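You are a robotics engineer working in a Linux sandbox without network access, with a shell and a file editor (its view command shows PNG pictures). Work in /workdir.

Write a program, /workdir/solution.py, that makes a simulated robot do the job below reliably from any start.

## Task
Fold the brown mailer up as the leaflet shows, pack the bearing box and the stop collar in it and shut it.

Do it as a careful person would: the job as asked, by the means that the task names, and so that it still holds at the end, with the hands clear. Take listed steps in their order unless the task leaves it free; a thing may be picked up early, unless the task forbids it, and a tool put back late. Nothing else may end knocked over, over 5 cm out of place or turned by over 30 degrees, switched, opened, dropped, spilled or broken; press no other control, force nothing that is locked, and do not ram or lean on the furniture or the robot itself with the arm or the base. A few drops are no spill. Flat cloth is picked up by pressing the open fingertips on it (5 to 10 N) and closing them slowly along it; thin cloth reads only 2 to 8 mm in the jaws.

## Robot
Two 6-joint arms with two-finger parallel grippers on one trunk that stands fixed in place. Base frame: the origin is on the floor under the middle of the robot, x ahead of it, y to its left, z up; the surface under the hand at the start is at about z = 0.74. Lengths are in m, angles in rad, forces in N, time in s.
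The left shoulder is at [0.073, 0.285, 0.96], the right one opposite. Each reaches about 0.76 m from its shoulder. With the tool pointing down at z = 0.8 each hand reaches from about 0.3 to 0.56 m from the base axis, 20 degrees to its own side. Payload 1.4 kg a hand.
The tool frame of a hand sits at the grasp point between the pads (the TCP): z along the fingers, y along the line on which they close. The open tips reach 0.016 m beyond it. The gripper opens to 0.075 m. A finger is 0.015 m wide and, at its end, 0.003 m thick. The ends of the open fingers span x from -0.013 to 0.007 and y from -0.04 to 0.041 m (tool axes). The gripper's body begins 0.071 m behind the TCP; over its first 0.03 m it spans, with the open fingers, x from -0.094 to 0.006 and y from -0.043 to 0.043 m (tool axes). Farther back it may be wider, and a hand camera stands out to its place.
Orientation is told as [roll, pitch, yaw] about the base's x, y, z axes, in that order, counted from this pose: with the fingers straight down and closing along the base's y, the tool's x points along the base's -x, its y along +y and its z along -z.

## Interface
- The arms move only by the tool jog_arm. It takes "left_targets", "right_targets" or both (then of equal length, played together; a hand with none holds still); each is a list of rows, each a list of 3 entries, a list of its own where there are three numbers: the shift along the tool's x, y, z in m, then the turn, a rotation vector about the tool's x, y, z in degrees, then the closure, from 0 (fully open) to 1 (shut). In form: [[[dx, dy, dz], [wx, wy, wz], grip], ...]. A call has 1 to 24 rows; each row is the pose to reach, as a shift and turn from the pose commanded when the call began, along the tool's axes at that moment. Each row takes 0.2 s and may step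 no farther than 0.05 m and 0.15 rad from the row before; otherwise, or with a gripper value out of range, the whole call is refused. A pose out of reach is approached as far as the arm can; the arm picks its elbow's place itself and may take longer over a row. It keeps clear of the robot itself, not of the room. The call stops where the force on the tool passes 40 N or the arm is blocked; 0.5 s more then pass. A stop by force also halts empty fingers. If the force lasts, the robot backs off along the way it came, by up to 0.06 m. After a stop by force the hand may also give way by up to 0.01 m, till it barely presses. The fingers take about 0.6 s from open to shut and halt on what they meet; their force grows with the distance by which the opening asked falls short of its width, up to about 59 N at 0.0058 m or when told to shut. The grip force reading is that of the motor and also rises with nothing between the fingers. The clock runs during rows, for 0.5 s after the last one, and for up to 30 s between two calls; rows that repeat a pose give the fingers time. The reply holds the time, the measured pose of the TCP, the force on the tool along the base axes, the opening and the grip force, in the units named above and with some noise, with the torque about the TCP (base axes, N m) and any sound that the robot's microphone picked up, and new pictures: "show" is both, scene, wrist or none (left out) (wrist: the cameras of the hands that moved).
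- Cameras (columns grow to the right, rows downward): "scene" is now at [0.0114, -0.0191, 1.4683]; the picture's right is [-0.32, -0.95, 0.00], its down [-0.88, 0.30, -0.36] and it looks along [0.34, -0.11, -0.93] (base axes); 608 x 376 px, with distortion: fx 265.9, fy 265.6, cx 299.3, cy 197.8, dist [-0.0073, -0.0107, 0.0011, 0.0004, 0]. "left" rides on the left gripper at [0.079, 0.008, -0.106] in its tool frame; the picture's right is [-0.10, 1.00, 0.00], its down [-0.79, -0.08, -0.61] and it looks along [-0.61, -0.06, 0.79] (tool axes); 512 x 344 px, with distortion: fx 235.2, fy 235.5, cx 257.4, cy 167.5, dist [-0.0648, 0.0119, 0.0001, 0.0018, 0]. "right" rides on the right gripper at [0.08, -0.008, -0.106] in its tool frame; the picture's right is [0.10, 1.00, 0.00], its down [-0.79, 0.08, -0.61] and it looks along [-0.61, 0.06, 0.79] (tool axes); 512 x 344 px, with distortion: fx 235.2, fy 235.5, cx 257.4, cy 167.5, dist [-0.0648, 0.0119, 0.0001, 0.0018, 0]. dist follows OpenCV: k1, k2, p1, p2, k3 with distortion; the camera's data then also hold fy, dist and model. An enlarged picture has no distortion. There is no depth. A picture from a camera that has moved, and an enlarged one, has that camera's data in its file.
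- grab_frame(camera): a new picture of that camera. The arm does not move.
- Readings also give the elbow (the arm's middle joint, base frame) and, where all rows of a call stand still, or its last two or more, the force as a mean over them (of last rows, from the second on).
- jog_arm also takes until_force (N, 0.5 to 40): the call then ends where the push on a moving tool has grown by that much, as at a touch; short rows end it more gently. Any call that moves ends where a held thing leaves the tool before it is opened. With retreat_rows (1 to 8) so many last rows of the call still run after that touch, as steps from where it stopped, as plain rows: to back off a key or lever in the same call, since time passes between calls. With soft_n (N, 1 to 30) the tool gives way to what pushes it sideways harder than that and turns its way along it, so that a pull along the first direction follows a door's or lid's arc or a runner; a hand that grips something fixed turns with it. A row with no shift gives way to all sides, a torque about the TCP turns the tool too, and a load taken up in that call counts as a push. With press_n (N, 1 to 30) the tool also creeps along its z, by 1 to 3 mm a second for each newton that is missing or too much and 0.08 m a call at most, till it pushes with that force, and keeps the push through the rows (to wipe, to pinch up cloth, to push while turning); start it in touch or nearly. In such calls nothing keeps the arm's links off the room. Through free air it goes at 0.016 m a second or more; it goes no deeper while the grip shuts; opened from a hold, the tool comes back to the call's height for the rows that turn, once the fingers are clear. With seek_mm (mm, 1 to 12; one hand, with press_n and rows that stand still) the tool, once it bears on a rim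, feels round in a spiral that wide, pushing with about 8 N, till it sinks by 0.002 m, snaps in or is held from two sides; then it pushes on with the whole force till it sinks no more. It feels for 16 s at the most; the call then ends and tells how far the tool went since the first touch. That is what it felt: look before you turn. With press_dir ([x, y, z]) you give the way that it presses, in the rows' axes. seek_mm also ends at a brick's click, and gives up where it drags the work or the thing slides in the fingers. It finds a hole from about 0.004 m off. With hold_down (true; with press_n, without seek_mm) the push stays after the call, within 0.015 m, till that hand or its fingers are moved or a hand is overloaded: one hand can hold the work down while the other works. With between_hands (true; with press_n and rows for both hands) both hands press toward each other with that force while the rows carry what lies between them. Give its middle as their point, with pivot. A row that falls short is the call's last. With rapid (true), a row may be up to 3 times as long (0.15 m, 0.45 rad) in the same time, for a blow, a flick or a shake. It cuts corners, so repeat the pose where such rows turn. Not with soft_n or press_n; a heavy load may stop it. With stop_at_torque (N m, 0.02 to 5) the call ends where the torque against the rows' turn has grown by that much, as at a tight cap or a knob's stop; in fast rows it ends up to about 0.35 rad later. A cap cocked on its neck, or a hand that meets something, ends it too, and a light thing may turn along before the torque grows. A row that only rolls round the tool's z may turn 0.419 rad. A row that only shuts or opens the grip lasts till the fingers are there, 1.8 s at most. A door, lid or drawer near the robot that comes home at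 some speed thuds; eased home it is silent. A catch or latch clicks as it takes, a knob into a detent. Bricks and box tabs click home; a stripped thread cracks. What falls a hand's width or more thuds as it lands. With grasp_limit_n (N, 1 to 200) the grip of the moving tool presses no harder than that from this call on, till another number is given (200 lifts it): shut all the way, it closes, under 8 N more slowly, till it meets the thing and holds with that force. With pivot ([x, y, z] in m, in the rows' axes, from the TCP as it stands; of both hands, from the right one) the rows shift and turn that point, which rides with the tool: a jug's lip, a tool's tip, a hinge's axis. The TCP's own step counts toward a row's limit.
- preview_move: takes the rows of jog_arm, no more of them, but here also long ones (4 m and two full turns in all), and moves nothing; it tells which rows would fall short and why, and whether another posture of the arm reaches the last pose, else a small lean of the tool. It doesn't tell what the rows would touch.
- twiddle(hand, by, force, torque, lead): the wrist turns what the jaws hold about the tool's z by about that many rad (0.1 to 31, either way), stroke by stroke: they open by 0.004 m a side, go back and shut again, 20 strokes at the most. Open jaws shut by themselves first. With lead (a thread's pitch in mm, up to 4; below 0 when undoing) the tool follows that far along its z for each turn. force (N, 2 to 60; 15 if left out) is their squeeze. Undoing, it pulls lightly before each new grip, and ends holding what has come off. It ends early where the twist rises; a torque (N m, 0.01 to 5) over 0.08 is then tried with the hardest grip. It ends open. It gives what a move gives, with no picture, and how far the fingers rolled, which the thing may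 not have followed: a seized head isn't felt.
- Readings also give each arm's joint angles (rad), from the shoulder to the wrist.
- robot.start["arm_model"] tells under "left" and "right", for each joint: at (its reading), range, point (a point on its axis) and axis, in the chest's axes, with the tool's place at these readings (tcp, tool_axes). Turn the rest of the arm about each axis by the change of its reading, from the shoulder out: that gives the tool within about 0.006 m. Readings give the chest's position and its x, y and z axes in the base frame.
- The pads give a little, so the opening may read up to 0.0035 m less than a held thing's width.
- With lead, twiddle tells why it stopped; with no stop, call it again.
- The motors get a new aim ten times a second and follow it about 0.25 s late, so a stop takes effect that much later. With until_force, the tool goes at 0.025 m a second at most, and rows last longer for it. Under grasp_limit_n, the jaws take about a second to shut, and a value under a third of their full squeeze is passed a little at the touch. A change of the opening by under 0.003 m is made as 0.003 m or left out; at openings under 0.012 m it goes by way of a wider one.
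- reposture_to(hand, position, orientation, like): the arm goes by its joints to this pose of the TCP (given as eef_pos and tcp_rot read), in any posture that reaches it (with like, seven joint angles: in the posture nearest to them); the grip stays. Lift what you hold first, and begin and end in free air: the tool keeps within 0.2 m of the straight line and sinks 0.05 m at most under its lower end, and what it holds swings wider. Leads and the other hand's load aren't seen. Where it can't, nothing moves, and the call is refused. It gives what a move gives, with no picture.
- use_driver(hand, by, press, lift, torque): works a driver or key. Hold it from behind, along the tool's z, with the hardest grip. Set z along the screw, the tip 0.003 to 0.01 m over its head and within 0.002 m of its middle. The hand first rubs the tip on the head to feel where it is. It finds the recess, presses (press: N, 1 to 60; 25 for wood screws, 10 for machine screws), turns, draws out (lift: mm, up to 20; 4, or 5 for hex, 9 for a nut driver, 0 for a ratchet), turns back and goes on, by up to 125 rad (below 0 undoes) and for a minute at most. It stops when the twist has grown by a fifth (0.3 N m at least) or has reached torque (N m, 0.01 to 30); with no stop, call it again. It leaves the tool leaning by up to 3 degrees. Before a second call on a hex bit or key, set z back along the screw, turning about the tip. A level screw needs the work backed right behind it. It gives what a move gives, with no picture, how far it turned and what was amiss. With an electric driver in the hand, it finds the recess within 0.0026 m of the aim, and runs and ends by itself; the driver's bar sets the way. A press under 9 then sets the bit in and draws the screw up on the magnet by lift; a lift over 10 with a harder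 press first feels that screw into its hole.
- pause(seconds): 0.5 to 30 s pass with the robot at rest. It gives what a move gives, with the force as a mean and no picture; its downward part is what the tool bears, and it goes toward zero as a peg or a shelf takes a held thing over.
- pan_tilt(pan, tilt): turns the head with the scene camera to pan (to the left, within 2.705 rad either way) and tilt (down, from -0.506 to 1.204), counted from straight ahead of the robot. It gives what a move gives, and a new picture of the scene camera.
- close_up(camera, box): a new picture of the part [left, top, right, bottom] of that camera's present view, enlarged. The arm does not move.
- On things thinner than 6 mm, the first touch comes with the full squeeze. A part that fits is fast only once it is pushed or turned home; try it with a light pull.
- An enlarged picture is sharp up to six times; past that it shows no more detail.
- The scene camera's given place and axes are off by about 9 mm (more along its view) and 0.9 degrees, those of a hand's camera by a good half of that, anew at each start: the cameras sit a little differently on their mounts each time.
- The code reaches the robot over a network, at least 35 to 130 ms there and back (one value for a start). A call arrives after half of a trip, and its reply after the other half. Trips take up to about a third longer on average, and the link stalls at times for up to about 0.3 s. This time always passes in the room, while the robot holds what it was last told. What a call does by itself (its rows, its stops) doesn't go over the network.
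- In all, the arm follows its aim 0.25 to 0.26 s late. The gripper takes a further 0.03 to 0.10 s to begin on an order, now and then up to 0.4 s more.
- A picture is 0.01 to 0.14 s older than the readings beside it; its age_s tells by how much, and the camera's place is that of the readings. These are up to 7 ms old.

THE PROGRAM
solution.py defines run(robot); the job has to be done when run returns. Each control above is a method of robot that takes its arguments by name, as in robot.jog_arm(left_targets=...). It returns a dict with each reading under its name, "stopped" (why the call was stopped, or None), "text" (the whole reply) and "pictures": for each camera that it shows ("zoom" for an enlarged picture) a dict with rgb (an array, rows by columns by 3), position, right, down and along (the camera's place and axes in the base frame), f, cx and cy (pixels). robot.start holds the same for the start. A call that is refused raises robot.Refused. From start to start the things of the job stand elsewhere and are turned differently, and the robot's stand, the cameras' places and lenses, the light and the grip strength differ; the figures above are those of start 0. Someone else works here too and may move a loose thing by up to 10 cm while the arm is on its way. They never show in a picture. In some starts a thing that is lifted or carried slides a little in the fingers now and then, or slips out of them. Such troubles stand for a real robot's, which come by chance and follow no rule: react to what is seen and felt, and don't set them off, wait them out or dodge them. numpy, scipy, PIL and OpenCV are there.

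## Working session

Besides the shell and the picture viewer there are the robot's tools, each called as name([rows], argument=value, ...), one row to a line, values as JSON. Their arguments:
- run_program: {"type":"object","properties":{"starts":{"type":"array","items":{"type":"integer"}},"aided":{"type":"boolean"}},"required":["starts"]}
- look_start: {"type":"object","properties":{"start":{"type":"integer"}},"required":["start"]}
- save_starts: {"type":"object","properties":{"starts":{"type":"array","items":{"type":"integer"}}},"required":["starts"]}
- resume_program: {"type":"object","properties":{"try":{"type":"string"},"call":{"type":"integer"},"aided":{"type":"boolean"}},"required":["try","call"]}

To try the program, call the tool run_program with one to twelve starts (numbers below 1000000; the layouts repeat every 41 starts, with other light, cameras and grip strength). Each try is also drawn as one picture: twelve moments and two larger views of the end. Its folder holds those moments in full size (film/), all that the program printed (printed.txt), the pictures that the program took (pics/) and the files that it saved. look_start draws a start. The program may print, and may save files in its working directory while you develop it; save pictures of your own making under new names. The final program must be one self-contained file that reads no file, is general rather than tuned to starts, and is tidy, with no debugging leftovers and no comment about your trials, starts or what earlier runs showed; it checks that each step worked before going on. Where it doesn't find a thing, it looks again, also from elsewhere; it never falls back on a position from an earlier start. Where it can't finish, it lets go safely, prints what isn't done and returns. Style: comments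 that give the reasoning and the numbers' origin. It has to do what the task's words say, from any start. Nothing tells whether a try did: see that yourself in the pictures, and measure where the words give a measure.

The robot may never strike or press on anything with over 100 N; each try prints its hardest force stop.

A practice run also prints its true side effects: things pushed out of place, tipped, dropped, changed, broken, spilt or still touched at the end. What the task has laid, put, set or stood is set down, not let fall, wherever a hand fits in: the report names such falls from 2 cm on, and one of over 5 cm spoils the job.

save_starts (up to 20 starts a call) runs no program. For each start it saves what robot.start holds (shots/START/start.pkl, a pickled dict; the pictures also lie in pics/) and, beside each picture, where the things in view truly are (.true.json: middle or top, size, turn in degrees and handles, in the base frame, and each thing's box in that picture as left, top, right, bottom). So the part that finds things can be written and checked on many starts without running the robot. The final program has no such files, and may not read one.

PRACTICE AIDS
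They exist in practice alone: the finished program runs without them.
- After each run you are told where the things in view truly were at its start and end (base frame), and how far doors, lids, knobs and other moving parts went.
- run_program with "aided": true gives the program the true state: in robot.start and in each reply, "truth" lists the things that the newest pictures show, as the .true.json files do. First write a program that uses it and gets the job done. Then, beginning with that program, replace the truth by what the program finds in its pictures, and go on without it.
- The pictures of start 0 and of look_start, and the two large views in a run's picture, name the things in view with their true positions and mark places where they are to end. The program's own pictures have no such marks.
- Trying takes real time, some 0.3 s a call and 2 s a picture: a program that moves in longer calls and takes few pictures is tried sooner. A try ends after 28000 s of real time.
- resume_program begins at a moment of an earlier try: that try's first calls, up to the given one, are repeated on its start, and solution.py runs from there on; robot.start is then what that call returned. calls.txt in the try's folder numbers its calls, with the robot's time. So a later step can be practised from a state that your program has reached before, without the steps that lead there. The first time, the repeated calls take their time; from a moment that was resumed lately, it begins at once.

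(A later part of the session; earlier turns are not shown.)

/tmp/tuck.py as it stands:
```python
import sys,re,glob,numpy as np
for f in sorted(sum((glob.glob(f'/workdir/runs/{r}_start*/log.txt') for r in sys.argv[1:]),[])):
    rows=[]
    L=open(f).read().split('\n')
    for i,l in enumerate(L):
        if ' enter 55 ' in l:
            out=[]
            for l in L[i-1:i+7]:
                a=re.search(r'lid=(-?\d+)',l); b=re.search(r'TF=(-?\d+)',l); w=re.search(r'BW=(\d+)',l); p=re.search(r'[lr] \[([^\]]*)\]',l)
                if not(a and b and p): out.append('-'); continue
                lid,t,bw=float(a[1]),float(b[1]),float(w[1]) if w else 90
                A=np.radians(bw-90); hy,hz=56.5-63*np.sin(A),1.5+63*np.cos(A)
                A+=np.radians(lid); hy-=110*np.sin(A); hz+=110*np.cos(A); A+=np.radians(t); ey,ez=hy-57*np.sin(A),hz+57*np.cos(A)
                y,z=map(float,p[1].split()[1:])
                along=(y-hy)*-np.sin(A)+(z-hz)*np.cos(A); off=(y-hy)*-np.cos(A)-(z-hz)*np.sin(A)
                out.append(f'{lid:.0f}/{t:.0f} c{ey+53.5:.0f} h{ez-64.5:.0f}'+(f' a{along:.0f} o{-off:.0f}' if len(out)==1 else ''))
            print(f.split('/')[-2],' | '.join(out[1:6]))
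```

run_program(starts=[47,48,49,50,51,52,53,54], aided=true)

```text
start 47: the program ran to its end; ended at 1028 s after 564 calls; force stops 0; side effects: none; picture: runs/096_start47/film.png
truly, at the start (base frame, m): brown mailer middle [0.464, -0.056, 0.741], turned -77.0 degrees; bearing box middle [0.56, 0.208, 0.749], turned 81.0 degrees; brown mailer inside top [0.468, -0.055, 0.743], turned -77.0 degrees; stop collar middle [0.616, -0.388, 0.748], turned -83.0 degrees; brown mailer right front ear middle [0.406, -0.188, 0.741], turned to -0.0 degrees (shut 90.0, open 0.0); brown mailer front wall middle [0.379, -0.077, 0.741], turned to 0.0 degrees (shut 90.0, open 0.0); brown mailer right outer wall middle [0.493, -0.178, 0.741], turned to -0.0 degrees (shut 90.0, open 0.0); brown mailer right wall top middle [0.501, -0.212, 0.741], turned to 0.0 degrees (shut 90.0, open 0.0); brown mailer right inner wall middle [0.509, -0.245, 0.741], turned to 0.0 degrees (shut 90.0, open 0.0); brown mailer left front ear middle [0.353, 0.036, 0.741], turned to -0.0 degrees (shut 90.0, open 0.0); brown mailer right back ear middle [0.575, -0.148, 0.741], turned to 0.0 degrees (shut 90.0, open 0.0); brown mailer back wall middle [0.55, -0.036, 0.741], turned to -0.0 degrees (shut 90.0, open 0.0); brown mailer left outer wall middle [0.435, 0.065, 0.741], turned to -0.0 degrees (shut 90.0, open 0.0); brown mailer left wall top middle [0.427, 0.099, 0.741], turned to 0.0 degrees (shut 90.0, open 0.0); brown mailer left back ear middle [0.522, 0.076, 0.741], turned to 0.0 degrees (shut 90.0, open 0.0); brown mailer right lid wing middle [0.658, -0.118, 0.741], turned to 0.0 degrees (shut 90.0, open 0.0)
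truly, at the end (base frame, m): brown mailer middle [0.398, 0.028, 0.741], turned -87.0 degrees; brown mailer left wall top middle [0.394, 0.118, 0.805], turned to 87.1 degrees (shut 90.0, open 0.0); brown mailer right wall top middle [0.402, -0.062, 0.805], turned to 87.6 degrees (shut 90.0, open 0.0); brown mailer left front ear middle [0.362, 0.116, 0.772], turned to 89.5 degrees (shut 90.0, open 0.0); brown mailer left outer wall middle [0.394, 0.121, 0.773], turned to 89.6 degrees (shut 90.0, open 0.0); brown mailer right front ear middle [0.371, -0.064, 0.772], turned to 89.5 degrees (shut 90.0, open 0.0); brown mailer right outer wall middle [0.403, -0.066, 0.773], turned to 89.6 degrees (shut 90.0, open 0.0); brown mailer left inner wall middle [0.394, 0.114, 0.774], turned to 92.2 degrees (shut 90.0, open 0.0); brown mailer left lid wing middle [0.395, 0.11, 0.779], turned to 90.1 degrees (shut 90.0, open 0.0); brown mailer right inner wall middle [0.402, -0.058, 0.774], turned to 91.8 degrees (shut 90.0, open 0.0); brown mailer right lid wing middle [0.403, -0.054, 0.779], turned to 91.1 degrees (shut 90.0, open 0.0); brown mailer lid middle [0.399, 0.028, 0.802], turned to 91.4 degrees (shut 90.0, open 0.0); brown mailer front wall middle [0.341, 0.025, 0.773], turned to 89.3 degrees (shut 90.0, open 0.0); brown mailer tuck flap middle [0.344, 0.025, 0.772], turned to 88.2 degrees (shut 90.0, open 0.0); brown mailer back wall middle [0.454, 0.03, 0.773], turned to 91.0 degrees (shut 90.0, open 0.0)
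truly, parts that move: brown mailer right front ear turns from 90 (shut) to 0 (open) degrees: -0 at the start, -77 to 172 on the way, 89.5 at the end; brown mailer front wall turns from 90 (shut) to 0 (open) degrees: 0 at the start, 0 to 162.8 on the way, 89.3 at the end; brown mailer right outer wall turns from 90 (shut) to 0 (open) degrees: -0 at the start, -1.6 to 90.4 on the way, 89.6 at the end; brown mailer right wall top turns from 90 (shut) to 0 (open) degrees: 0 at the start, -0.4 to 97.8 on the way, 87.6 at the end; brown mailer right inner wall turns from 90 (shut) to 0 (open) degrees: 0 at the start, 0 to 110.7 on the way, 91.8 at the end; brown mailer left front ear turns from 90 (shut) to 0 (open) degrees: -0 at the start, -77 to 160.1 on the way, 89.5 at the end; brown mailer right back ear turns from 90 (shut) to 0 (open) degrees: 0 at the start, -78.8 to 170.6 on the way, 89.5 at the end; brown mailer back wall turns from 90 (shut) to 0 (open) degrees: -0 at the start, -0 to 162.6 on the way, 91 at the end
ear_in has not worked: right front ear at 85 degrees, front at 88 degrees, back at 78 degrees
The mailer is folded, packed and shut.

start 48: the program ran to its end; ended at 961 s after 511 calls; force stops 1, the hardest at 40 N; side effects: none; picture: runs/096_start48/film.png
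truly, at the start (base frame, m): brown mailer middle [0.308, -0.181, 0.741], turned -106.0 degrees; bearing box middle [0.233, 0.237, 0.749], turned 11.0 degrees; brown mailer inside top [0.312, -0.182, 0.743], turned -106.0 degrees; stop collar middle [0.466, -0.489, 0.748], turned 48.0 degrees; brown mailer right back ear middle [0.359, -0.316, 0.741], turned to 0.0 degrees (shut 90.0, open 0.0); brown mailer right wall top middle [0.263, -0.335, 0.741], turned to 0.0 degrees (shut 90.0, open 0.0); brown mailer right outer wall middle [0.273, -0.301, 0.741], turned to -0.0 degrees (shut 90.0, open 0.0); brown mailer right inner wall middle [0.253, -0.367, 0.741], turned to 0.0 degrees (shut 90.0, open 0.0); brown mailer right lid wing middle [0.446, -0.331, 0.741], turned to 0.0 degrees (shut 90.0, open 0.0); brown mailer back wall middle [0.393, -0.206, 0.741], turned to -0.0 degrees (shut 90.0, open 0.0); brown mailer right front ear middle [0.193, -0.267, 0.741], turned to -0.0 degrees (shut 90.0, open 0.0); brown mailer lid middle [0.476, -0.23, 0.741], turned to -0.0 degrees (shut 90.0, open 0.0); brown mailer front wall middle [0.224, -0.156, 0.741], turned to 0.0 degrees (shut 90.0, open 0.0); brown mailer tuck flap middle [0.555, -0.254, 0.741], turned to -0.0 degrees (shut 90.0, open 0.0); brown mailer left back ear middle [0.424, -0.095, 0.741], turned to 0.0 degrees (shut 90.0, open 0.0); brown mailer left lid wing middle [0.506, -0.13, 0.741], turned to 0.0 degrees (shut 90.0, open 0.0)
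truly, at the end (base frame, m): brown mailer middle [0.355, -0.011, 0.741], turned -87.0 degrees; bearing box middle [0.345, 0.008, 0.752], turned -87.0 degrees; brown mailer right wall top middle [0.36, -0.101, 0.805], turned to 87.1 degrees (shut 90.0, open 0.0); brown mailer left wall top middle [0.35, 0.079, 0.805], turned to 88.6 degrees (shut 90.0, open 0.0); brown mailer right outer wall middle [0.36, -0.105, 0.773], turned to 89.6 degrees (shut 90.0, open 0.0); brown mailer left outer wall middle [0.35, 0.082, 0.773], turned to 89.6 degrees (shut 90.0, open 0.0); brown mailer right front ear middle [0.328, -0.103, 0.772], turned to 89.5 degrees (shut 90.0, open 0.0); brown mailer right inner wall middle [0.359, -0.098, 0.774], turned to 92.2 degrees (shut 90.0, open 0.0); brown mailer right lid wing middle [0.36, -0.093, 0.779], turned to 90.3 degrees (shut 90.0, open 0.0); brown mailer left inner wall middle [0.35, 0.075, 0.774], turned to 90.8 degrees (shut 90.0, open 0.0); brown mailer left front ear middle [0.318, 0.077, 0.772], turned to 89.5 degrees (shut 90.0, open 0.0); brown mailer left lid wing middle [0.351, 0.07, 0.779], turned to 92.3 degrees (shut 90.0, open 0.0); brown mailer lid middle [0.355, -0.011, 0.802], turned to 91.2 degrees (shut 90.0, open 0.0); brown mailer front wall middle [0.298, -0.014, 0.773], turned to 89.2 degrees (shut 90.0, open 0.0); brown mailer tuck flap middle [0.301, -0.014, 0.772], turned to 88.4 degrees (shut 90.0, open 0.0); brown mailer back wall middle [0.41, -0.008, 0.773], turned to 91.2 degrees (shut 90.0, open 0.0)
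truly, parts that move: brown mailer right back ear turns from 90 (shut) to 0 (open) degrees: 0 at the start, -78.8 to 162.2 on the way, 89.5 at the end; brown mailer right wall top turns from 90 (shut) to 0 (open) degrees: 0 at the start, -0.3 to 98 on the way, 87.1 at the end; brown mailer right outer wall turns from 90 (shut) to 0 (open) degrees: -0 at the start, -2.1 to 90.4 on the way, 89.6 at the end; brown mailer right inner wall turns from 90 (shut) to 0 (open) degrees: 0 at the start, 0 to 110.1 on the way, 92.2 at the end; brown mailer right lid wing turns from 90 (shut) to 0 (open) degrees: 0 at the start, 0 to 168.6 on the way, 90.3 at the end; brown mailer back wall turns from 90 (shut) to 0 (open) degrees: -0 at the start, -0 to 162.7 on the way, 91.2 at the end; brown mailer right front ear turns from 90 (shut) to 0 (open) degrees: -0 at the start, -74.2 to 158.1 on the way, 89.5 at the end; brown mailer lid turns from 90 (shut) to 0 (open) degrees: -0 at the start, -64.9 to 91.2 on the way, 91.2 at the end
side_wall was broken off: stopped in row 5 (left hand): the force on the tool passed its limit at 40 N (the readings are from after the stop); the commanded pose is now the measured one
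The mailer is folded, packed and shut.

start 49: the program ran to its end; ended at 977 s after 512 calls; force stops 0; side effects: none; picture: runs/096_start49/film.png
truly, at the start (base frame, m): brown mailer middle [0.38, -0.196, 0.741], turned -69.0 degrees; bearing box middle [0.391, 0.217, 0.749], turned 128.0 degrees; brown mailer inside top [0.384, -0.194, 0.743], turned -69.0 degrees; stop collar middle [0.55, -0.389, 0.748], turned 141.0 degrees; brown mailer left inner wall middle [0.312, -0.014, 0.741], turned to 0.0 degrees (shut 90.0, open 0.0); brown mailer left wall top middle [0.324, -0.046, 0.741], turned to 0.0 degrees (shut 90.0, open 0.0); brown mailer left outer wall middle [0.336, -0.079, 0.741], turned to -0.0 degrees (shut 90.0, open 0.0); brown mailer left front ear middle [0.259, -0.119, 0.741], turned to -0.0 degrees (shut 90.0, open 0.0); brown mailer left back ear middle [0.421, -0.058, 0.741], turned to 0.0 degrees (shut 90.0, open 0.0); brown mailer left lid wing middle [0.507, -0.036, 0.741], turned to 0.0 degrees (shut 90.0, open 0.0); brown mailer front wall middle [0.298, -0.227, 0.741], turned to 0.0 degrees (shut 90.0, open 0.0); brown mailer back wall middle [0.463, -0.165, 0.741], turned to -0.0 degrees (shut 90.0, open 0.0); brown mailer right front ear middle [0.34, -0.334, 0.741], turned to -0.0 degrees (shut 90.0, open 0.0); brown mailer right inner wall middle [0.449, -0.377, 0.741], turned to 0.0 degrees (shut 90.0, open 0.0); brown mailer lid middle [0.544, -0.134, 0.741], turned to -0.0 degrees (shut 90.0, open 0.0); brown mailer right wall top middle [0.437, -0.345, 0.741], turned to 0.0 degrees (shut 90.0, open 0.0)
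truly, at the end (base frame, m): brown mailer middle [0.398, 0.013, 0.741], turned -89.0 degrees; bearing box middle [0.394, 0.032, 0.752], turned 1.0 degrees; brown mailer left wall top middle [0.397, 0.103, 0.804], turned to 92.4 degrees (shut 90.0, open 0.0); brown mailer right wall top middle [0.4, -0.078, 0.805], turned to 88.8 degrees (shut 90.0, open 0.0); brown mailer left front ear middle [0.365, 0.102, 0.772], turned to 89.5 degrees (shut 90.0, open 0.0); brown mailer left outer wall middle [0.396, 0.106, 0.773], turned to 89.6 degrees (shut 90.0, open 0.0); brown mailer right front ear middle [0.368, -0.078, 0.772], turned to 89.5 degrees (shut 90.0, open 0.0); brown mailer right outer wall middle [0.4, -0.081, 0.773], turned to 89.6 degrees (shut 90.0, open 0.0); brown mailer left inner wall middle [0.397, 0.099, 0.773], turned to 86.9 degrees (shut 90.0, open 0.0); brown mailer left lid wing middle [0.398, 0.093, 0.779], turned to 93.1 degrees (shut 90.0, open 0.0); brown mailer right inner wall middle [0.4, -0.074, 0.774], turned to 90.6 degrees (shut 90.0, open 0.0); brown mailer right lid wing middle [0.401, -0.069, 0.779], turned to 89.8 degrees (shut 90.0, open 0.0); brown mailer lid middle [0.398, 0.013, 0.802], turned to 91.3 degrees (shut 90.0, open 0.0); brown mailer front wall middle [0.341, 0.012, 0.773], turned to 89.2 degrees (shut 90.0, open 0.0); brown mailer tuck flap middle [0.344, 0.012, 0.772], turned to 88.3 degrees (shut 90.0, open 0.0); brown mailer back wall middle [0.454, 0.014, 0.773], turned to 91.1 degrees (shut 90.0, open 0.0)
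truly, parts that move: brown mailer left inner wall turns from 90 (shut) to 0 (open) degrees: 0 at the start, 0 to 111.2 on the way, 86.9 at the end; brown mailer left wall top turns from 90 (shut) to 0 (open) degrees: 0 at the start, -0.4 to 97.8 on the way, 92.4 at the end; brown mailer left outer wall turns from 90 (shut) to 0 (open) degrees: -0 at the start, -1.6 to 90.4 on the way, 89.6 at the end; brown mailer left front ear turns from 90 (shut) to 0 (open) degrees: -0 at the start, -74.2 to 171.1 on the way, 89.5 at the end; brown mailer left back ear turns from 90 (shut) to 0 (open) degrees: 0 at the start, -78.8 to 172 on the way, 89.5 at the end; brown mailer left lid wing turns from 90 (shut) to 0 (open) degrees: 0 at the start, 0 to 171.9 on the way, 93.1 at the end; brown mailer front wall turns from 90 (shut) to 0 (open) degrees: 0 at the start, 0 to 162 on the way, 89.2 at the end; brown mailer back wall turns from 90 (shut) to 0 (open) degrees: -0 at the start, -0 to 162.6 on the way, 91.1 at the end
The mailer is folded, packed and shut.

start 50: the program ran to its end; ended at 970 s after 531 calls; force stops 0; side effects: none; picture: runs/096_start50/film.png
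truly, at the start (base frame, m): brown mailer middle [0.342, 0.016, 0.741], turned -96.0 degrees; bearing box middle [0.442, 0.244, 0.749], turned -58.0 degrees; brown mailer inside top [0.346, 0.016, 0.743], turned -96.0 degrees; stop collar middle [0.455, -0.201, 0.748], turned -100.0 degrees; brown mailer left front ear middle [0.266, 0.139, 0.741], turned to -0.0 degrees (shut 90.0, open 0.0); brown mailer left outer wall middle [0.354, 0.14, 0.741], turned to -0.0 degrees (shut 90.0, open 0.0); brown mailer left wall top middle [0.357, 0.175, 0.741], turned to 0.0 degrees (shut 90.0, open 0.0); brown mailer left inner wall middle [0.36, 0.209, 0.741], turned to 0.0 degrees (shut 90.0, open 0.0); brown mailer front wall middle [0.254, 0.024, 0.741], turned to 0.0 degrees (shut 90.0, open 0.0); brown mailer left back ear middle [0.439, 0.122, 0.741], turned to 0.0 degrees (shut 90.0, open 0.0); brown mailer back wall middle [0.429, 0.007, 0.741], turned to -0.0 degrees (shut 90.0, open 0.0); brown mailer left lid wing middle [0.526, 0.104, 0.741], turned to 0.0 degrees (shut 90.0, open 0.0); brown mailer right front ear middle [0.244, -0.09, 0.741], turned to -0.0 degrees (shut 90.0, open 0.0); brown mailer right outer wall middle [0.33, -0.108, 0.741], turned to -0.0 degrees (shut 90.0, open 0.0); brown mailer lid middle [0.515, -0.001, 0.741], turned to -0.0 degrees (shut 90.0, open 0.0); brown mailer right back ear middle [0.417, -0.107, 0.741], turned to 0.0 degrees (shut 90.0, open 0.0)
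truly, at the end (base frame, m): brown mailer middle [0.386, 0.003, 0.741], turned -87.0 degrees; bearing box middle [0.376, 0.025, 0.752], turned -87.0 degrees; brown mailer left wall top middle [0.381, 0.093, 0.805], turned to 88.6 degrees (shut 90.0, open 0.0); brown mailer right wall top middle [0.39, -0.087, 0.805], turned to 88.5 degrees (shut 90.0, open 0.0); brown mailer right front ear middle [0.358, -0.088, 0.772], turned to 89.5 degrees (shut 90.0, open 0.0); brown mailer left outer wall middle [0.381, 0.097, 0.773], turned to 89.6 degrees (shut 90.0, open 0.0); brown mailer right outer wall middle [0.39, -0.09, 0.773], turned to 89.6 degrees (shut 90.0, open 0.0); brown mailer left front ear middle [0.349, 0.092, 0.772], turned to 89.5 degrees (shut 90.0, open 0.0); brown mailer left inner wall middle [0.381, 0.089, 0.774], turned to 90.7 degrees (shut 90.0, open 0.0); brown mailer right inner wall middle [0.39, -0.083, 0.774], turned to 90.8 degrees (shut 90.0, open 0.0); brown mailer left lid wing middle [0.383, 0.084, 0.779], turned to 91.5 degrees (shut 90.0, open 0.0); brown mailer right lid wing middle [0.39, -0.078, 0.779], turned to 91.8 degrees (shut 90.0, open 0.0); brown mailer lid middle [0.386, 0.003, 0.802], turned to 91.2 degrees (shut 90.0, open 0.0); brown mailer front wall middle [0.329, 0.0, 0.773], turned to 89.2 degrees (shut 90.0, open 0.0); brown mailer tuck flap middle [0.332, 0.001, 0.772], turned to 88.4 degrees (shut 90.0, open 0.0); brown mailer back wall middle [0.441, 0.006, 0.773], turned to 91.2 degrees (shut 90.0, open 0.0)
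truly, parts that move: brown mailer left front ear turns from 90 (shut) to 0 (open) degrees: -0 at the start, -76.4 to 162.7 on the way, 89.5 at the end; brown mailer left outer wall turns from 90 (shut) to 0 (open) degrees: -0 at the start, -1.5 to 90.4 on the way, 89.6 at the end; brown mailer left wall top turns from 90 (shut) to 0 (open) degrees: 0 at the start, -1.1 to 97.9 on the way, 88.6 at the end; brown mailer left inner wall turns from 90 (shut) to 0 (open) degrees: 0 at the start, -0.2 to 109.5 on the way, 90.7 at the end; brown mailer front wall turns from 90 (shut) to 0 (open) degrees: 0 at the start, 0 to 162.6 on the way, 89.2 at the end; brown mailer left back ear turns from 90 (shut) to 0 (open) degrees: 0 at the start, -78.2 to 169.7 on the way, 89.5 at the end; brown mailer back wall turns from 90 (shut) to 0 (open) degrees: -0 at the start, -0 to 162.3 on the way, 91.2 at the end; brown mailer left lid wing turns from 90 (shut) to 0 (open) degrees: 0 at the start, 0 to 171.4 on the way, 91.5 at the end
stow was broken off: stopped in row 8 (left hand): the held thing left the tool; the commanded pose is now the measured one
The mailer is folded, packed and shut.

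start 51: the program ran to its end; ended at 997 s after 509 calls; force stops 0; side effects: none; picture: runs/096_start51/film.png
truly, at the start (base frame, m): brown mailer middle [0.396, -0.187, 0.741], turned -63.0 degrees; bearing box middle [0.382, 0.179, 0.749], turned -88.0 degrees; brown mailer inside top [0.399, -0.185, 0.743], turned -63.0 degrees; stop collar middle [0.41, -0.451, 0.748], turned 52.0 degrees; brown mailer left inner wall middle [0.309, -0.013, 0.741], turned to 0.0 degrees (shut 90.0, open 0.0); brown mailer left wall top middle [0.324, -0.044, 0.741], turned to 0.0 degrees (shut 90.0, open 0.0); brown mailer left outer wall middle [0.34, -0.075, 0.741], turned to -0.0 degrees (shut 90.0, open 0.0); brown mailer left front ear middle [0.267, -0.123, 0.741], turned to -0.0 degrees (shut 90.0, open 0.0); brown mailer left back ear middle [0.421, -0.045, 0.741], turned to 0.0 degrees (shut 90.0, open 0.0); brown mailer front wall middle [0.317, -0.226, 0.741], turned to 0.0 degrees (shut 90.0, open 0.0); brown mailer right front ear middle [0.37, -0.328, 0.741], turned to -0.0 degrees (shut 90.0, open 0.0); brown mailer right outer wall middle [0.452, -0.298, 0.741], turned to -0.0 degrees (shut 90.0, open 0.0); brown mailer left lid wing middle [0.505, -0.014, 0.741], turned to 0.0 degrees (shut 90.0, open 0.0); brown mailer right wall top middle [0.467, -0.33, 0.741], turned to 0.0 degrees (shut 90.0, open 0.0); brown mailer right inner wall middle [0.482, -0.36, 0.741], turned to 0.0 degrees (shut 90.0, open 0.0); brown mailer back wall middle [0.474, -0.147, 0.741], turned to -0.0 degrees (shut 90.0, open 0.0)
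truly, at the end (base frame, m): brown mailer middle [0.37, -0.015, 0.741], turned -89.0 degrees; bearing box middle [0.362, 0.006, 0.752], turned -89.0 degrees; brown mailer right wall top middle [0.371, -0.105, 0.805], turned to 88.7 degrees (shut 90.0, open 0.0); brown mailer left wall top middle [0.368, 0.075, 0.805], turned to 86.9 degrees (shut 90.0, open 0.0); brown mailer right outer wall middle [0.371, -0.109, 0.773], turned to 89.6 degrees (shut 90.0, open 0.0); brown mailer right front ear middle [0.339, -0.106, 0.772], turned to 89.5 degrees (shut 90.0, open 0.0); brown mailer left outer wall middle [0.368, 0.078, 0.773], turned to 89.6 degrees (shut 90.0, open 0.0); brown mailer left front ear middle [0.336, 0.074, 0.772], turned to 89.5 degrees (shut 90.0, open 0.0); brown mailer right lid wing middle [0.372, -0.097, 0.779], turned to 90.2 degrees (shut 90.0, open 0.0); brown mailer right inner wall middle [0.371, -0.102, 0.774], turned to 90.7 degrees (shut 90.0, open 0.0); brown mailer left inner wall middle [0.368, 0.071, 0.774], turned to 92.5 degrees (shut 90.0, open 0.0); brown mailer left lid wing middle [0.369, 0.066, 0.779], turned to 92.1 degrees (shut 90.0, open 0.0); brown mailer lid middle [0.37, -0.015, 0.802], turned to 91.2 degrees (shut 90.0, open 0.0); brown mailer front wall middle [0.313, -0.016, 0.773], turned to 89.2 degrees (shut 90.0, open 0.0); brown mailer tuck flap middle [0.316, -0.016, 0.772], turned to 88.4 degrees (shut 90.0, open 0.0); brown mailer back wall middle [0.425, -0.014, 0.773], turned to 91.2 degrees (shut 90.0, open 0.0)
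truly, parts that move: brown mailer left inner wall turns from 90 (shut) to 0 (open) degrees: 0 at the start, 0 to 110.8 on the way, 92.5 at the end; brown mailer left wall top turns from 90 (shut) to 0 (open) degrees: 0 at the start, -0.4 to 97.8 on the way, 86.9 at the end; brown mailer left outer wall turns from 90 (shut) to 0 (open) degrees: -0 at the start, -1.2 to 90.4 on the way, 89.6 at the end; brown mailer left front ear turns from 90 (shut) to 0 (open) degrees: -0 at the start, -76.6 to 164.8 on the way, 89.5 at the end; brown mailer left back ear turns from 90 (shut) to 0 (open) degrees: 0 at the start, -77.5 to 169.6 on the way, 89.5 at the end; brown mailer front wall turns from 90 (shut) to 0 (open) degrees: 0 at the start, 0 to 162.5 on the way, 89.2 at the end; brown mailer right front ear turns from 90 (shut) to 0 (open) degrees: -0 at the start, -76.6 to 159.4 on the way, 89.5 at the end; brown mailer right outer wall turns from 90 (shut) to 0 (open) degrees: -0 at the start, -0.8 to 90.4 on the way, 89.6 at the end
The mailer is folded, packed and shut.

start 52: the program ran to its end; ended at 955 s after 530 calls; force stops 0; side effects: none; picture: runs/096_start52/film.png
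truly, at the start (base frame, m): brown mailer middle [0.365, -0.149, 0.741], turned -114.0 degrees; bearing box middle [0.504, 0.157, 0.749], turned 55.0 degrees; brown mailer inside top [0.369, -0.151, 0.743], turned -114.0 degrees; stop collar middle [0.347, -0.423, 0.748], turned 145.0 degrees; brown mailer right outer wall middle [0.314, -0.263, 0.741], turned to -0.0 degrees (shut 90.0, open 0.0); brown mailer right wall top middle [0.299, -0.295, 0.741], turned to 0.0 degrees (shut 90.0, open 0.0); brown mailer right back ear middle [0.397, -0.29, 0.741], turned to 0.0 degrees (shut 90.0, open 0.0); brown mailer right inner wall middle [0.285, -0.326, 0.741], turned to 0.0 degrees (shut 90.0, open 0.0); brown mailer right front ear middle [0.239, -0.218, 0.741], turned to -0.0 degrees (shut 90.0, open 0.0); brown mailer back wall middle [0.446, -0.185, 0.741], turned to -0.0 degrees (shut 90.0, open 0.0); brown mailer right lid wing middle [0.481, -0.317, 0.741], turned to 0.0 degrees (shut 90.0, open 0.0); brown mailer front wall middle [0.285, -0.113, 0.741], turned to 0.0 degrees (shut 90.0, open 0.0); brown mailer lid middle [0.524, -0.221, 0.741], turned to -0.0 degrees (shut 90.0, open 0.0); brown mailer left back ear middle [0.491, -0.08, 0.741], turned to 0.0 degrees (shut 90.0, open 0.0); brown mailer left outer wall middle [0.417, -0.035, 0.741], turned to -0.0 degrees (shut 90.0, open 0.0); brown mailer left front ear middle [0.333, -0.009, 0.741], turned to -0.0 degrees (shut 90.0, open 0.0)
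truly, at the end (base frame, m): brown mailer middle [0.374, -0.026, 0.741], turned -93.0 degrees; bearing box middle [0.369, -0.005, 0.752], turned -3.0 degrees; brown mailer right wall top middle [0.37, -0.116, 0.805], turned to 87.4 degrees (shut 90.0, open 0.0); brown mailer left wall top middle [0.378, 0.064, 0.805], turned to 87.5 degrees (shut 90.0, open 0.0); brown mailer right outer wall middle [0.37, -0.119, 0.773], turned to 89.6 degrees (shut 90.0, open 0.0); brown mailer right front ear middle [0.338, -0.114, 0.772], turned to 89.5 degrees (shut 90.0, open 0.0); brown mailer left front ear middle [0.347, 0.066, 0.772], turned to 89.5 degrees (shut 90.0, open 0.0); brown mailer left outer wall middle [0.379, 0.068, 0.773], turned to 89.6 degrees (shut 90.0, open 0.0); brown mailer right lid wing middle [0.371, -0.108, 0.779], turned to 89.7 degrees (shut 90.0, open 0.0); brown mailer right inner wall middle [0.37, -0.112, 0.774], turned to 92.0 degrees (shut 90.0, open 0.0); brown mailer left inner wall middle [0.378, 0.06, 0.774], turned to 91.8 degrees (shut 90.0, open 0.0); brown mailer right back ear middle [0.401, -0.117, 0.771], turned to 89.5 degrees (shut 90.0, open 0.0); brown mailer left lid wing middle [0.379, 0.055, 0.779], turned to 92.0 degrees (shut 90.0, open 0.0); brown mailer lid middle [0.375, -0.026, 0.802], turned to 91.2 degrees (shut 90.0, open 0.0); brown mailer front wall middle [0.317, -0.023, 0.773], turned to 89.2 degrees (shut 90.0, open 0.0); brown mailer tuck flap middle [0.32, -0.023, 0.772], turned to 88.4 degrees (shut 90.0, open 0.0)
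truly, parts that move: brown mailer right outer wall turns from 90 (shut) to 0 (open) degrees: -0 at the start, -1.6 to 90.4 on the way, 89.6 at the end; brown mailer right wall top turns from 90 (shut) to 0 (open) degrees: 0 at the start, -0.4 to 98.1 on the way, 87.4 at the end; brown mailer right back ear turns from 90 (shut) to 0 (open) degrees: 0 at the start, -78.8 to 157.4 on the way, 89.5 at the end; brown mailer right inner wall turns from 90 (shut) to 0 (open) degrees: 0 at the start, 0 to 110 on the way, 92 at the end; brown mailer right front ear turns from 90 (shut) to 0 (open) degrees: -0 at the start, -69.1 to 156.1 on the way, 89.5 at the end; brown mailer back wall turns from 90 (shut) to 0 (open) degrees: -0 at the start, -0 to 162.7 on the way, 91.2 at the end; brown mailer right lid wing turns from 90 (shut) to 0 (open) degrees: 0 at the start, 0 to 167.8 on the way, 89.7 at the end; brown mailer front wall turns from 90 (shut) to 0 (open) degrees: 0 at the start, 0 to 158.9 on the way, 89.2 at the end
The mailer is folded, packed and shut.

start 53: the program ran to its end; ended at 1036 s after 546 calls; force stops 0; side effects: none; picture: runs/096_start53/film.png
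truly, at the start (base frame, m): brown mailer middle [0.314, -0.164, 0.741], turned -148.0 degrees; bearing box middle [0.252, 0.066, 0.749], turned 45.0 degrees; brown mailer inside top [0.316, -0.167, 0.743], turned -148.0 degrees; stop collar middle [0.25, -0.473, 0.748], turned -12.0 degrees; brown mailer right lid wing middle [0.318, -0.368, 0.741], turned to 0.0 degrees (shut 90.0, open 0.0); brown mailer front wall middle [0.267, -0.09, 0.741], turned to 0.0 degrees (shut 90.0, open 0.0); brown mailer left front ear middle [0.364, -0.029, 0.741], turned to -0.0 degrees (shut 90.0, open 0.0); brown mailer tuck flap middle [0.451, -0.381, 0.741], turned to -0.0 degrees (shut 90.0, open 0.0); brown mailer lid middle [0.407, -0.311, 0.741], turned to -0.0 degrees (shut 90.0, open 0.0); brown mailer right back ear middle [0.263, -0.299, 0.741], turned to 0.0 degrees (shut 90.0, open 0.0); brown mailer right front ear middle [0.17, -0.152, 0.741], turned to -0.0 degrees (shut 90.0, open 0.0); brown mailer left outer wall middle [0.419, -0.097, 0.741], turned to -0.0 degrees (shut 90.0, open 0.0); brown mailer back wall middle [0.361, -0.239, 0.741], turned to -0.0 degrees (shut 90.0, open 0.0); brown mailer right outer wall middle [0.208, -0.231, 0.741], turned to -0.0 degrees (shut 90.0, open 0.0); brown mailer left wall top middle [0.449, -0.078, 0.741], turned to 0.0 degrees (shut 90.0, open 0.0); brown mailer right wall top middle [0.179, -0.25, 0.741], turned to 0.0 degrees (shut 90.0, open 0.0)
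truly, at the end (base frame, m): brown mailer middle [0.352, 0.002, 0.741], turned -85.0 degrees; bearing box middle [0.342, 0.022, 0.752], turned -86.0 degrees; brown mailer right wall top middle [0.359, -0.088, 0.805], turned to 88.6 degrees (shut 90.0, open 0.0); brown mailer left wall top middle [0.344, 0.092, 0.804], turned to 92.9 degrees (shut 90.0, open 0.0); brown mailer right outer wall middle [0.36, -0.091, 0.773], turned to 89.6 degrees (shut 90.0, open 0.0); brown mailer left outer wall middle [0.344, 0.095, 0.773], turned to 89.6 degrees (shut 90.0, open 0.0); brown mailer right front ear middle [0.328, -0.091, 0.772], turned to 89.5 degrees (shut 90.0, open 0.0); brown mailer right lid wing middle [0.36, -0.08, 0.779], turned to 90.0 degrees (shut 90.0, open 0.0); brown mailer right inner wall middle [0.359, -0.084, 0.774], turned to 90.7 degrees (shut 90.0, open 0.0); brown mailer left lid wing middle [0.346, 0.083, 0.779], turned to 90.8 degrees (shut 90.0, open 0.0); brown mailer left inner wall middle [0.345, 0.088, 0.773], turned to 86.5 degrees (shut 90.0, open 0.0); brown mailer left front ear middle [0.313, 0.089, 0.772], turned to 89.5 degrees (shut 90.0, open 0.0); brown mailer lid middle [0.352, 0.002, 0.802], turned to 91.2 degrees (shut 90.0, open 0.0); brown mailer front wall middle [0.295, -0.003, 0.773], turned to 89.2 degrees (shut 90.0, open 0.0); brown mailer tuck flap middle [0.298, -0.003, 0.772], turned to 88.4 degrees (shut 90.0, open 0.0); brown mailer back wall middle [0.408, 0.007, 0.773], turned to 91.2 degrees (shut 90.0, open 0.0)
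truly, parts that move: brown mailer right lid wing turns from 90 (shut) to 0 (open) degrees: 0 at the start, -0.1 to 169.3 on the way, 90 at the end; brown mailer front wall turns from 90 (shut) to 0 (open) degrees: 0 at the start, 0 to 162.2 on the way, 89.2 at the end; brown mailer left front ear turns from 90 (shut) to 0 (open) degrees: -0 at the start, -74.6 to 168.7 on the way, 89.5 at the end; brown mailer tuck flap turns from 90 (shut) to 0 (open) degrees: -0 at the start, -8.6 to 119.5 on the way, 88.4 at the end; brown mailer lid turns from 90 (shut) to 0 (open) degrees: -0 at the start, -64.1 to 91.2 on the way, 91.2 at the end; brown mailer right back ear turns from 90 (shut) to 0 (open) degrees: 0 at the start, -77 to 156.4 on the way, 89.5 at the end; brown mailer right front ear turns from 90 (shut) to 0 (open) degrees: -0 at the start, -74.6 to 165.8 on the way, 89.5 at the end; brown mailer left outer wall turns from 90 (shut) to 0 (open) degrees: -0 at the start, -1.3 to 90.4 on the way, 89.6 at the end
The mailer is folded, packed and shut.

start 54: the program ran to its end; ended at 954 s after 523 calls; force stops 0; side effects: none; picture: runs/096_start54/film.png
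truly, at the start (base frame, m): brown mailer middle [0.474, -0.04, 0.741], turned -48.0 degrees; bearing box middle [0.405, 0.27, 0.749], turned 171.0 degrees; brown mailer inside top [0.477, -0.037, 0.743], turned -48.0 degrees; stop collar middle [0.517, -0.263, 0.748], turned 5.0 degrees; brown mailer left inner wall middle [0.343, 0.103, 0.741], turned to 0.0 degrees (shut 90.0, open 0.0); brown mailer left wall top middle [0.366, 0.078, 0.741], turned to 0.0 degrees (shut 90.0, open 0.0); brown mailer left outer wall middle [0.39, 0.052, 0.741], turned to -0.0 degrees (shut 90.0, open 0.0); brown mailer left front ear middle [0.333, -0.014, 0.741], turned to -0.0 degrees (shut 90.0, open 0.0); brown mailer left back ear middle [0.461, 0.103, 0.741], turned to 0.0 degrees (shut 90.0, open 0.0); brown mailer left lid wing middle [0.532, 0.156, 0.741], turned to 0.0 degrees (shut 90.0, open 0.0); brown mailer front wall middle [0.41, -0.099, 0.741], turned to 0.0 degrees (shut 90.0, open 0.0); brown mailer back wall middle [0.539, 0.02, 0.741], turned to -0.0 degrees (shut 90.0, open 0.0); brown mailer lid middle [0.603, 0.078, 0.741], turned to -0.0 degrees (shut 90.0, open 0.0); brown mailer tuck flap middle [0.664, 0.134, 0.741], turned to -0.0 degrees (shut 90.0, open 0.0); brown mailer right front ear middle [0.488, -0.183, 0.741], turned to -0.0 degrees (shut 90.0, open 0.0); brown mailer right outer wall middle [0.559, -0.132, 0.741], turned to -0.0 degrees (shut 90.0, open 0.0)
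truly, at the end (base frame, m): brown mailer middle [0.374, -0.017, 0.741], turned -90.0 degrees; bearing box middle [0.369, 0.002, 0.752], turned -180.0 degrees; brown mailer right wall top middle [0.374, -0.107, 0.805], turned to 87.2 degrees (shut 90.0, open 0.0); brown mailer left wall top middle [0.374, 0.073, 0.805], turned to 87.0 degrees (shut 90.0, open 0.0); brown mailer right outer wall middle [0.374, -0.111, 0.773], turned to 89.6 degrees (shut 90.0, open 0.0); brown mailer left outer wall middle [0.374, 0.076, 0.773], turned to 89.6 degrees (shut 90.0, open 0.0); brown mailer left front ear middle [0.342, 0.073, 0.772], turned to 89.5 degrees (shut 90.0, open 0.0); brown mailer right front ear middle [0.342, -0.107, 0.772], turned to 89.5 degrees (shut 90.0, open 0.0); brown mailer right inner wall middle [0.374, -0.104, 0.774], turned to 92.1 degrees (shut 90.0, open 0.0); brown mailer left inner wall middle [0.374, 0.069, 0.774], turned to 92.3 degrees (shut 90.0, open 0.0); brown mailer right lid wing middle [0.375, -0.098, 0.779], turned to 91.9 degrees (shut 90.0, open 0.0); brown mailer left lid wing middle [0.375, 0.064, 0.779], turned to 91.4 degrees (shut 90.0, open 0.0); brown mailer lid middle [0.374, -0.017, 0.802], turned to 91.2 degrees (shut 90.0, open 0.0); brown mailer front wall middle [0.317, -0.017, 0.773], turned to 89.2 degrees (shut 90.0, open 0.0); brown mailer tuck flap middle [0.32, -0.017, 0.772], turned to 88.4 degrees (shut 90.0, open 0.0); brown mailer back wall middle [0.43, -0.017, 0.773], turned to 91.2 degrees (shut 90.0, open 0.0)
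truly, parts that move: brown mailer left inner wall turns from 90 (shut) to 0 (open) degrees: 0 at the start, 0 to 110.2 on the way, 92.3 at the end; brown mailer left wall top turns from 90 (shut) to 0 (open) degrees: 0 at the start, -0.4 to 97.8 on the way, 87 at the end; brown mailer left outer wall turns from 90 (shut) to 0 (open) degrees: -0 at the start, -2.1 to 90.4 on the way, 89.6 at the end; brown mailer left front ear turns from 90 (shut) to 0 (open) degrees: -0 at the start, -75.9 to 165.3 on the way, 89.5 at the end; brown mailer left back ear turns from 90 (shut) to 0 (open) degrees: 0 at the start, -78.4 to 170 on the way, 89.5 at the end; brown mailer left lid wing turns from 90 (shut) to 0 (open) degrees: 0 at the start, 0 to 170.5 on the way, 91.4 at the end; brown mailer front wall turns from 90 (shut) to 0 (open) degrees: 0 at the start, -0.2 to 162.5 on the way, 89.2 at the end; brown mailer back wall turns from 90 (shut) to 0 (open) degrees: -0 at the start, -0.1 to 162.3 on the way, 91.2 at the end
The mailer is folded, packed and shut.
```

```bash
cd /workdir; python /tmp/tuck.py 094 096 2>&1 | cut -c1-130 | tail -16; for r in 096_start48 096_start50 094_start20; do echo "== $r"; grep -B4 -A3 MISSED runs/$r/log.txt | sed -E 's/\|.*(M\[.*)/\1/; s/ +/ /g' | cut -c1-170; done; grep -h "packed\|inside" runs/096_start50/log.txt | cut -c1-150 | head
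```

```text
094_start20 53/119 c16 h11 a37 o-2 | 58/112 c8 h4 | 63/115 c11 h-5 | 68/117 c14 h-14 | 71/116 c14 h-19
094_start21 52/118 c15 h13 a41 o-2 | 59/117 c13 h1 | 65/114 c10 h-9 | 68/115 c12 h-14 | 68/115 c12 h-14
094_start22 52/122 c17 h11 a37 o-1 | 58/119 c14 h1 | 60/117 c12 h-2 | 65/120 c15 h-10 | 66/120 c15 h-12
094_start23 53/115 c10 h10 a38 o-3 | 59/118 c13 h-0 | 66/114 c10 h-12 | 68/113 c9 h-16 | 69/113 c9 h-18
094_start24 54/122 c18 h9 a37 o1 | 58/118 c14 h3 | 59/117 c13 h1 | 64/121 c17 h-7 | 65/121 c17 h-9
094_start25 54/122 c18 h9 a34 o-0 | 56/119 c15 h6 | 60/121 c17 h-0 | 64/123 c19 h-7 | 66/123 c19 h-10
094_start26 53/121 c17 h11 a37 o-1 | 62/117 c13 h-4 | 68/113 c10 h-14 | 72/114 c12 h-21 | 73/116 c14 h-22
096_start47 54/123 c19 h9 a36 o-0 | 63/117 c13 h-5 | 68/115 c12 h-14 | 71/115 c13 h-19 | 72/116 c14 h-21
096_start48 57/119 c15 h5 a32 o-2 | 62/119 c15 h-4 | 68/115 c12 h-14 | 71/118 c16 h-19 | 71/118 c16 h-19
096_start49 53/119 c16 h11 a35 o-3 | 62/111 c7 h-3 | 64/114 c10 h-7 | 68/115 c12 h-14 | 71/115 c13 h-19
096_start50 54/124 c20 h9 a36 o1 | 56/119 c15 h6 | 59/119 c15 h1 | 64/121 c17 h-7 | 68/120 c17 h-14
096_start51 54/123 c19 h9 a35 o1 | 60/119 c15 h-0 | 63/118 c14 h-5 | 66/121 c17 h-10 | 67/122 c19 h-12
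096_start52 56/121 c17 h6 a33 o-1 | 61/117 c13 h-2 | 63/116 c12 h-5 | 67/118 c15 h-12 | 71/116 c14 h-19
096_start53 54/120 c15 h8 a32 o-4 | 63/114 c9 h-7 | 67/113 c9 h-14 | 69/114 c10 h-18 | 72/113 c10 h-23
096_start54 56/121 c17 h6 a32 o-1 | 64/121 c17 h-7 | 66/117 c13 h-10 | 68/119 c16 h-14 | 69/120 c17 h-15
== 096_start48
305 584s low l [-72. -15.3 9.6] e[-4. 1. 1.] F[-0.1 -0.4 1.2] w31.1 M[473, -31, 741] -90.0
306 586s shut 30 l [-95.2 -15.2 10.4] e[-5. 1. 0.] F[-0.9 0.6 1.4] w8.5 M[473, -31, 741] -90.0
310 594s push 12 clicks 0 l [-95.4 -14.8 16.6] e[-0. 3. -4.] F[-0.2 -0.3 8.3] w10.1 M[473, -31, 741] -90.0
STOP 311 stopped in row 5 (left hand): the force on the tool passed its limit at 40 N (the readings are from after the stop); the commanded pose is now the measured one
MISSED side_wall stopped in row 5 (left hand): the force on the tool passed its limit at 40 N (the readings are from after the stop); the commanded pose is now the measur
locate None ('left outer', 'lid') [474.3 -33.3 -89.9 0. -25. ] moved [1.5 1.4 0.2] 185 0.71 iou 0.753 M[474, -32, 741] -90.0
locate None ('left outer', 'lid') [474.3 -33.3 -89.9 100.1 -24.9] moved [1.5 1.4 0.2] 204 0.85 iou 0.843 M[474, -32, 741] -90.0
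DONE ('side_wall', 'left') {'left outer': 100, 'lid': -25} M[474, -32, 741] -90.0
== 096_start50
390 729s down l [-346.4 -4.9 8.7] e[-3. 1. 3.] F[-0.6 1.1 -0.5] w75.0 M[371, 18, 741] -90.0
391 732s grip l [-344. -7.2 6.7] e[-1. -2. 1.] F[-0. 0.3 0. ] w53.7 M[371, 18, 741] -90.0
carry [365.84 360.15 760.05] 13
STOP 392 stopped in row 8 (left hand): the held thing left the tool; the commanded pose is now the measured one
MISSED stow stopped in row 8 (left hand): the held thing left the tool; the commanded pose is now the measured one
locate None () [371.9 16.7 -89.9] moved [-0.1 -0. 0. ] 201 0.93 iou 0.874 M[371, 18, 741] -90.0
 item bearing box [361.2 312.1 92.4] miss 1.1 36
room ('packing',) 52
== 094_start20
locate None () [ 398.5 -192.5 29. ] moved [0.1 0. 0. ] 183 0.95 iou 0.971 M[396, -191, 741] 29.0
make room -205 [ 310. -120. -98.] 33
54 108s in l [-87.9 231.6 -3.4] e[-5. 1. -2.] F[-2.7 4. 1.5] w0.0 r [153.7 -69.4 4.6] e[ 8. -6. 6.] F[ 1.9 -4. 2.2] w0.0 M[401, -194, 742] 29.0
STOP 55 stopped in row 24 (left hand): the arm was blocked (hand on something outside); the commanded pose is now the measured one
MISSED slide stopped in row 24 (left hand): the arm was blocked (hand on something outside); the commanded pose is now the measured one
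REACH 56 left -7.4 [-40. 55. 55. 93. 25. 34.]
 > 56 left hand out of reach, approached as far as the arm can: row 9 (row 9: joint 4 at its end (1 is at the shoulder); short by 0.012 m and 0.0 rad)
locate None () [ 397.4 -196.6 29.8] moved [-1.1 -4.2 0.8] 13 0.07 iou 0.689 M[268, -226, 742] -20.0
packed? bearing box -22 -8 [0.366, 0.04, 0.752]
packed? stop collar 45 0 [0.372, -0.027, 0.751]
```

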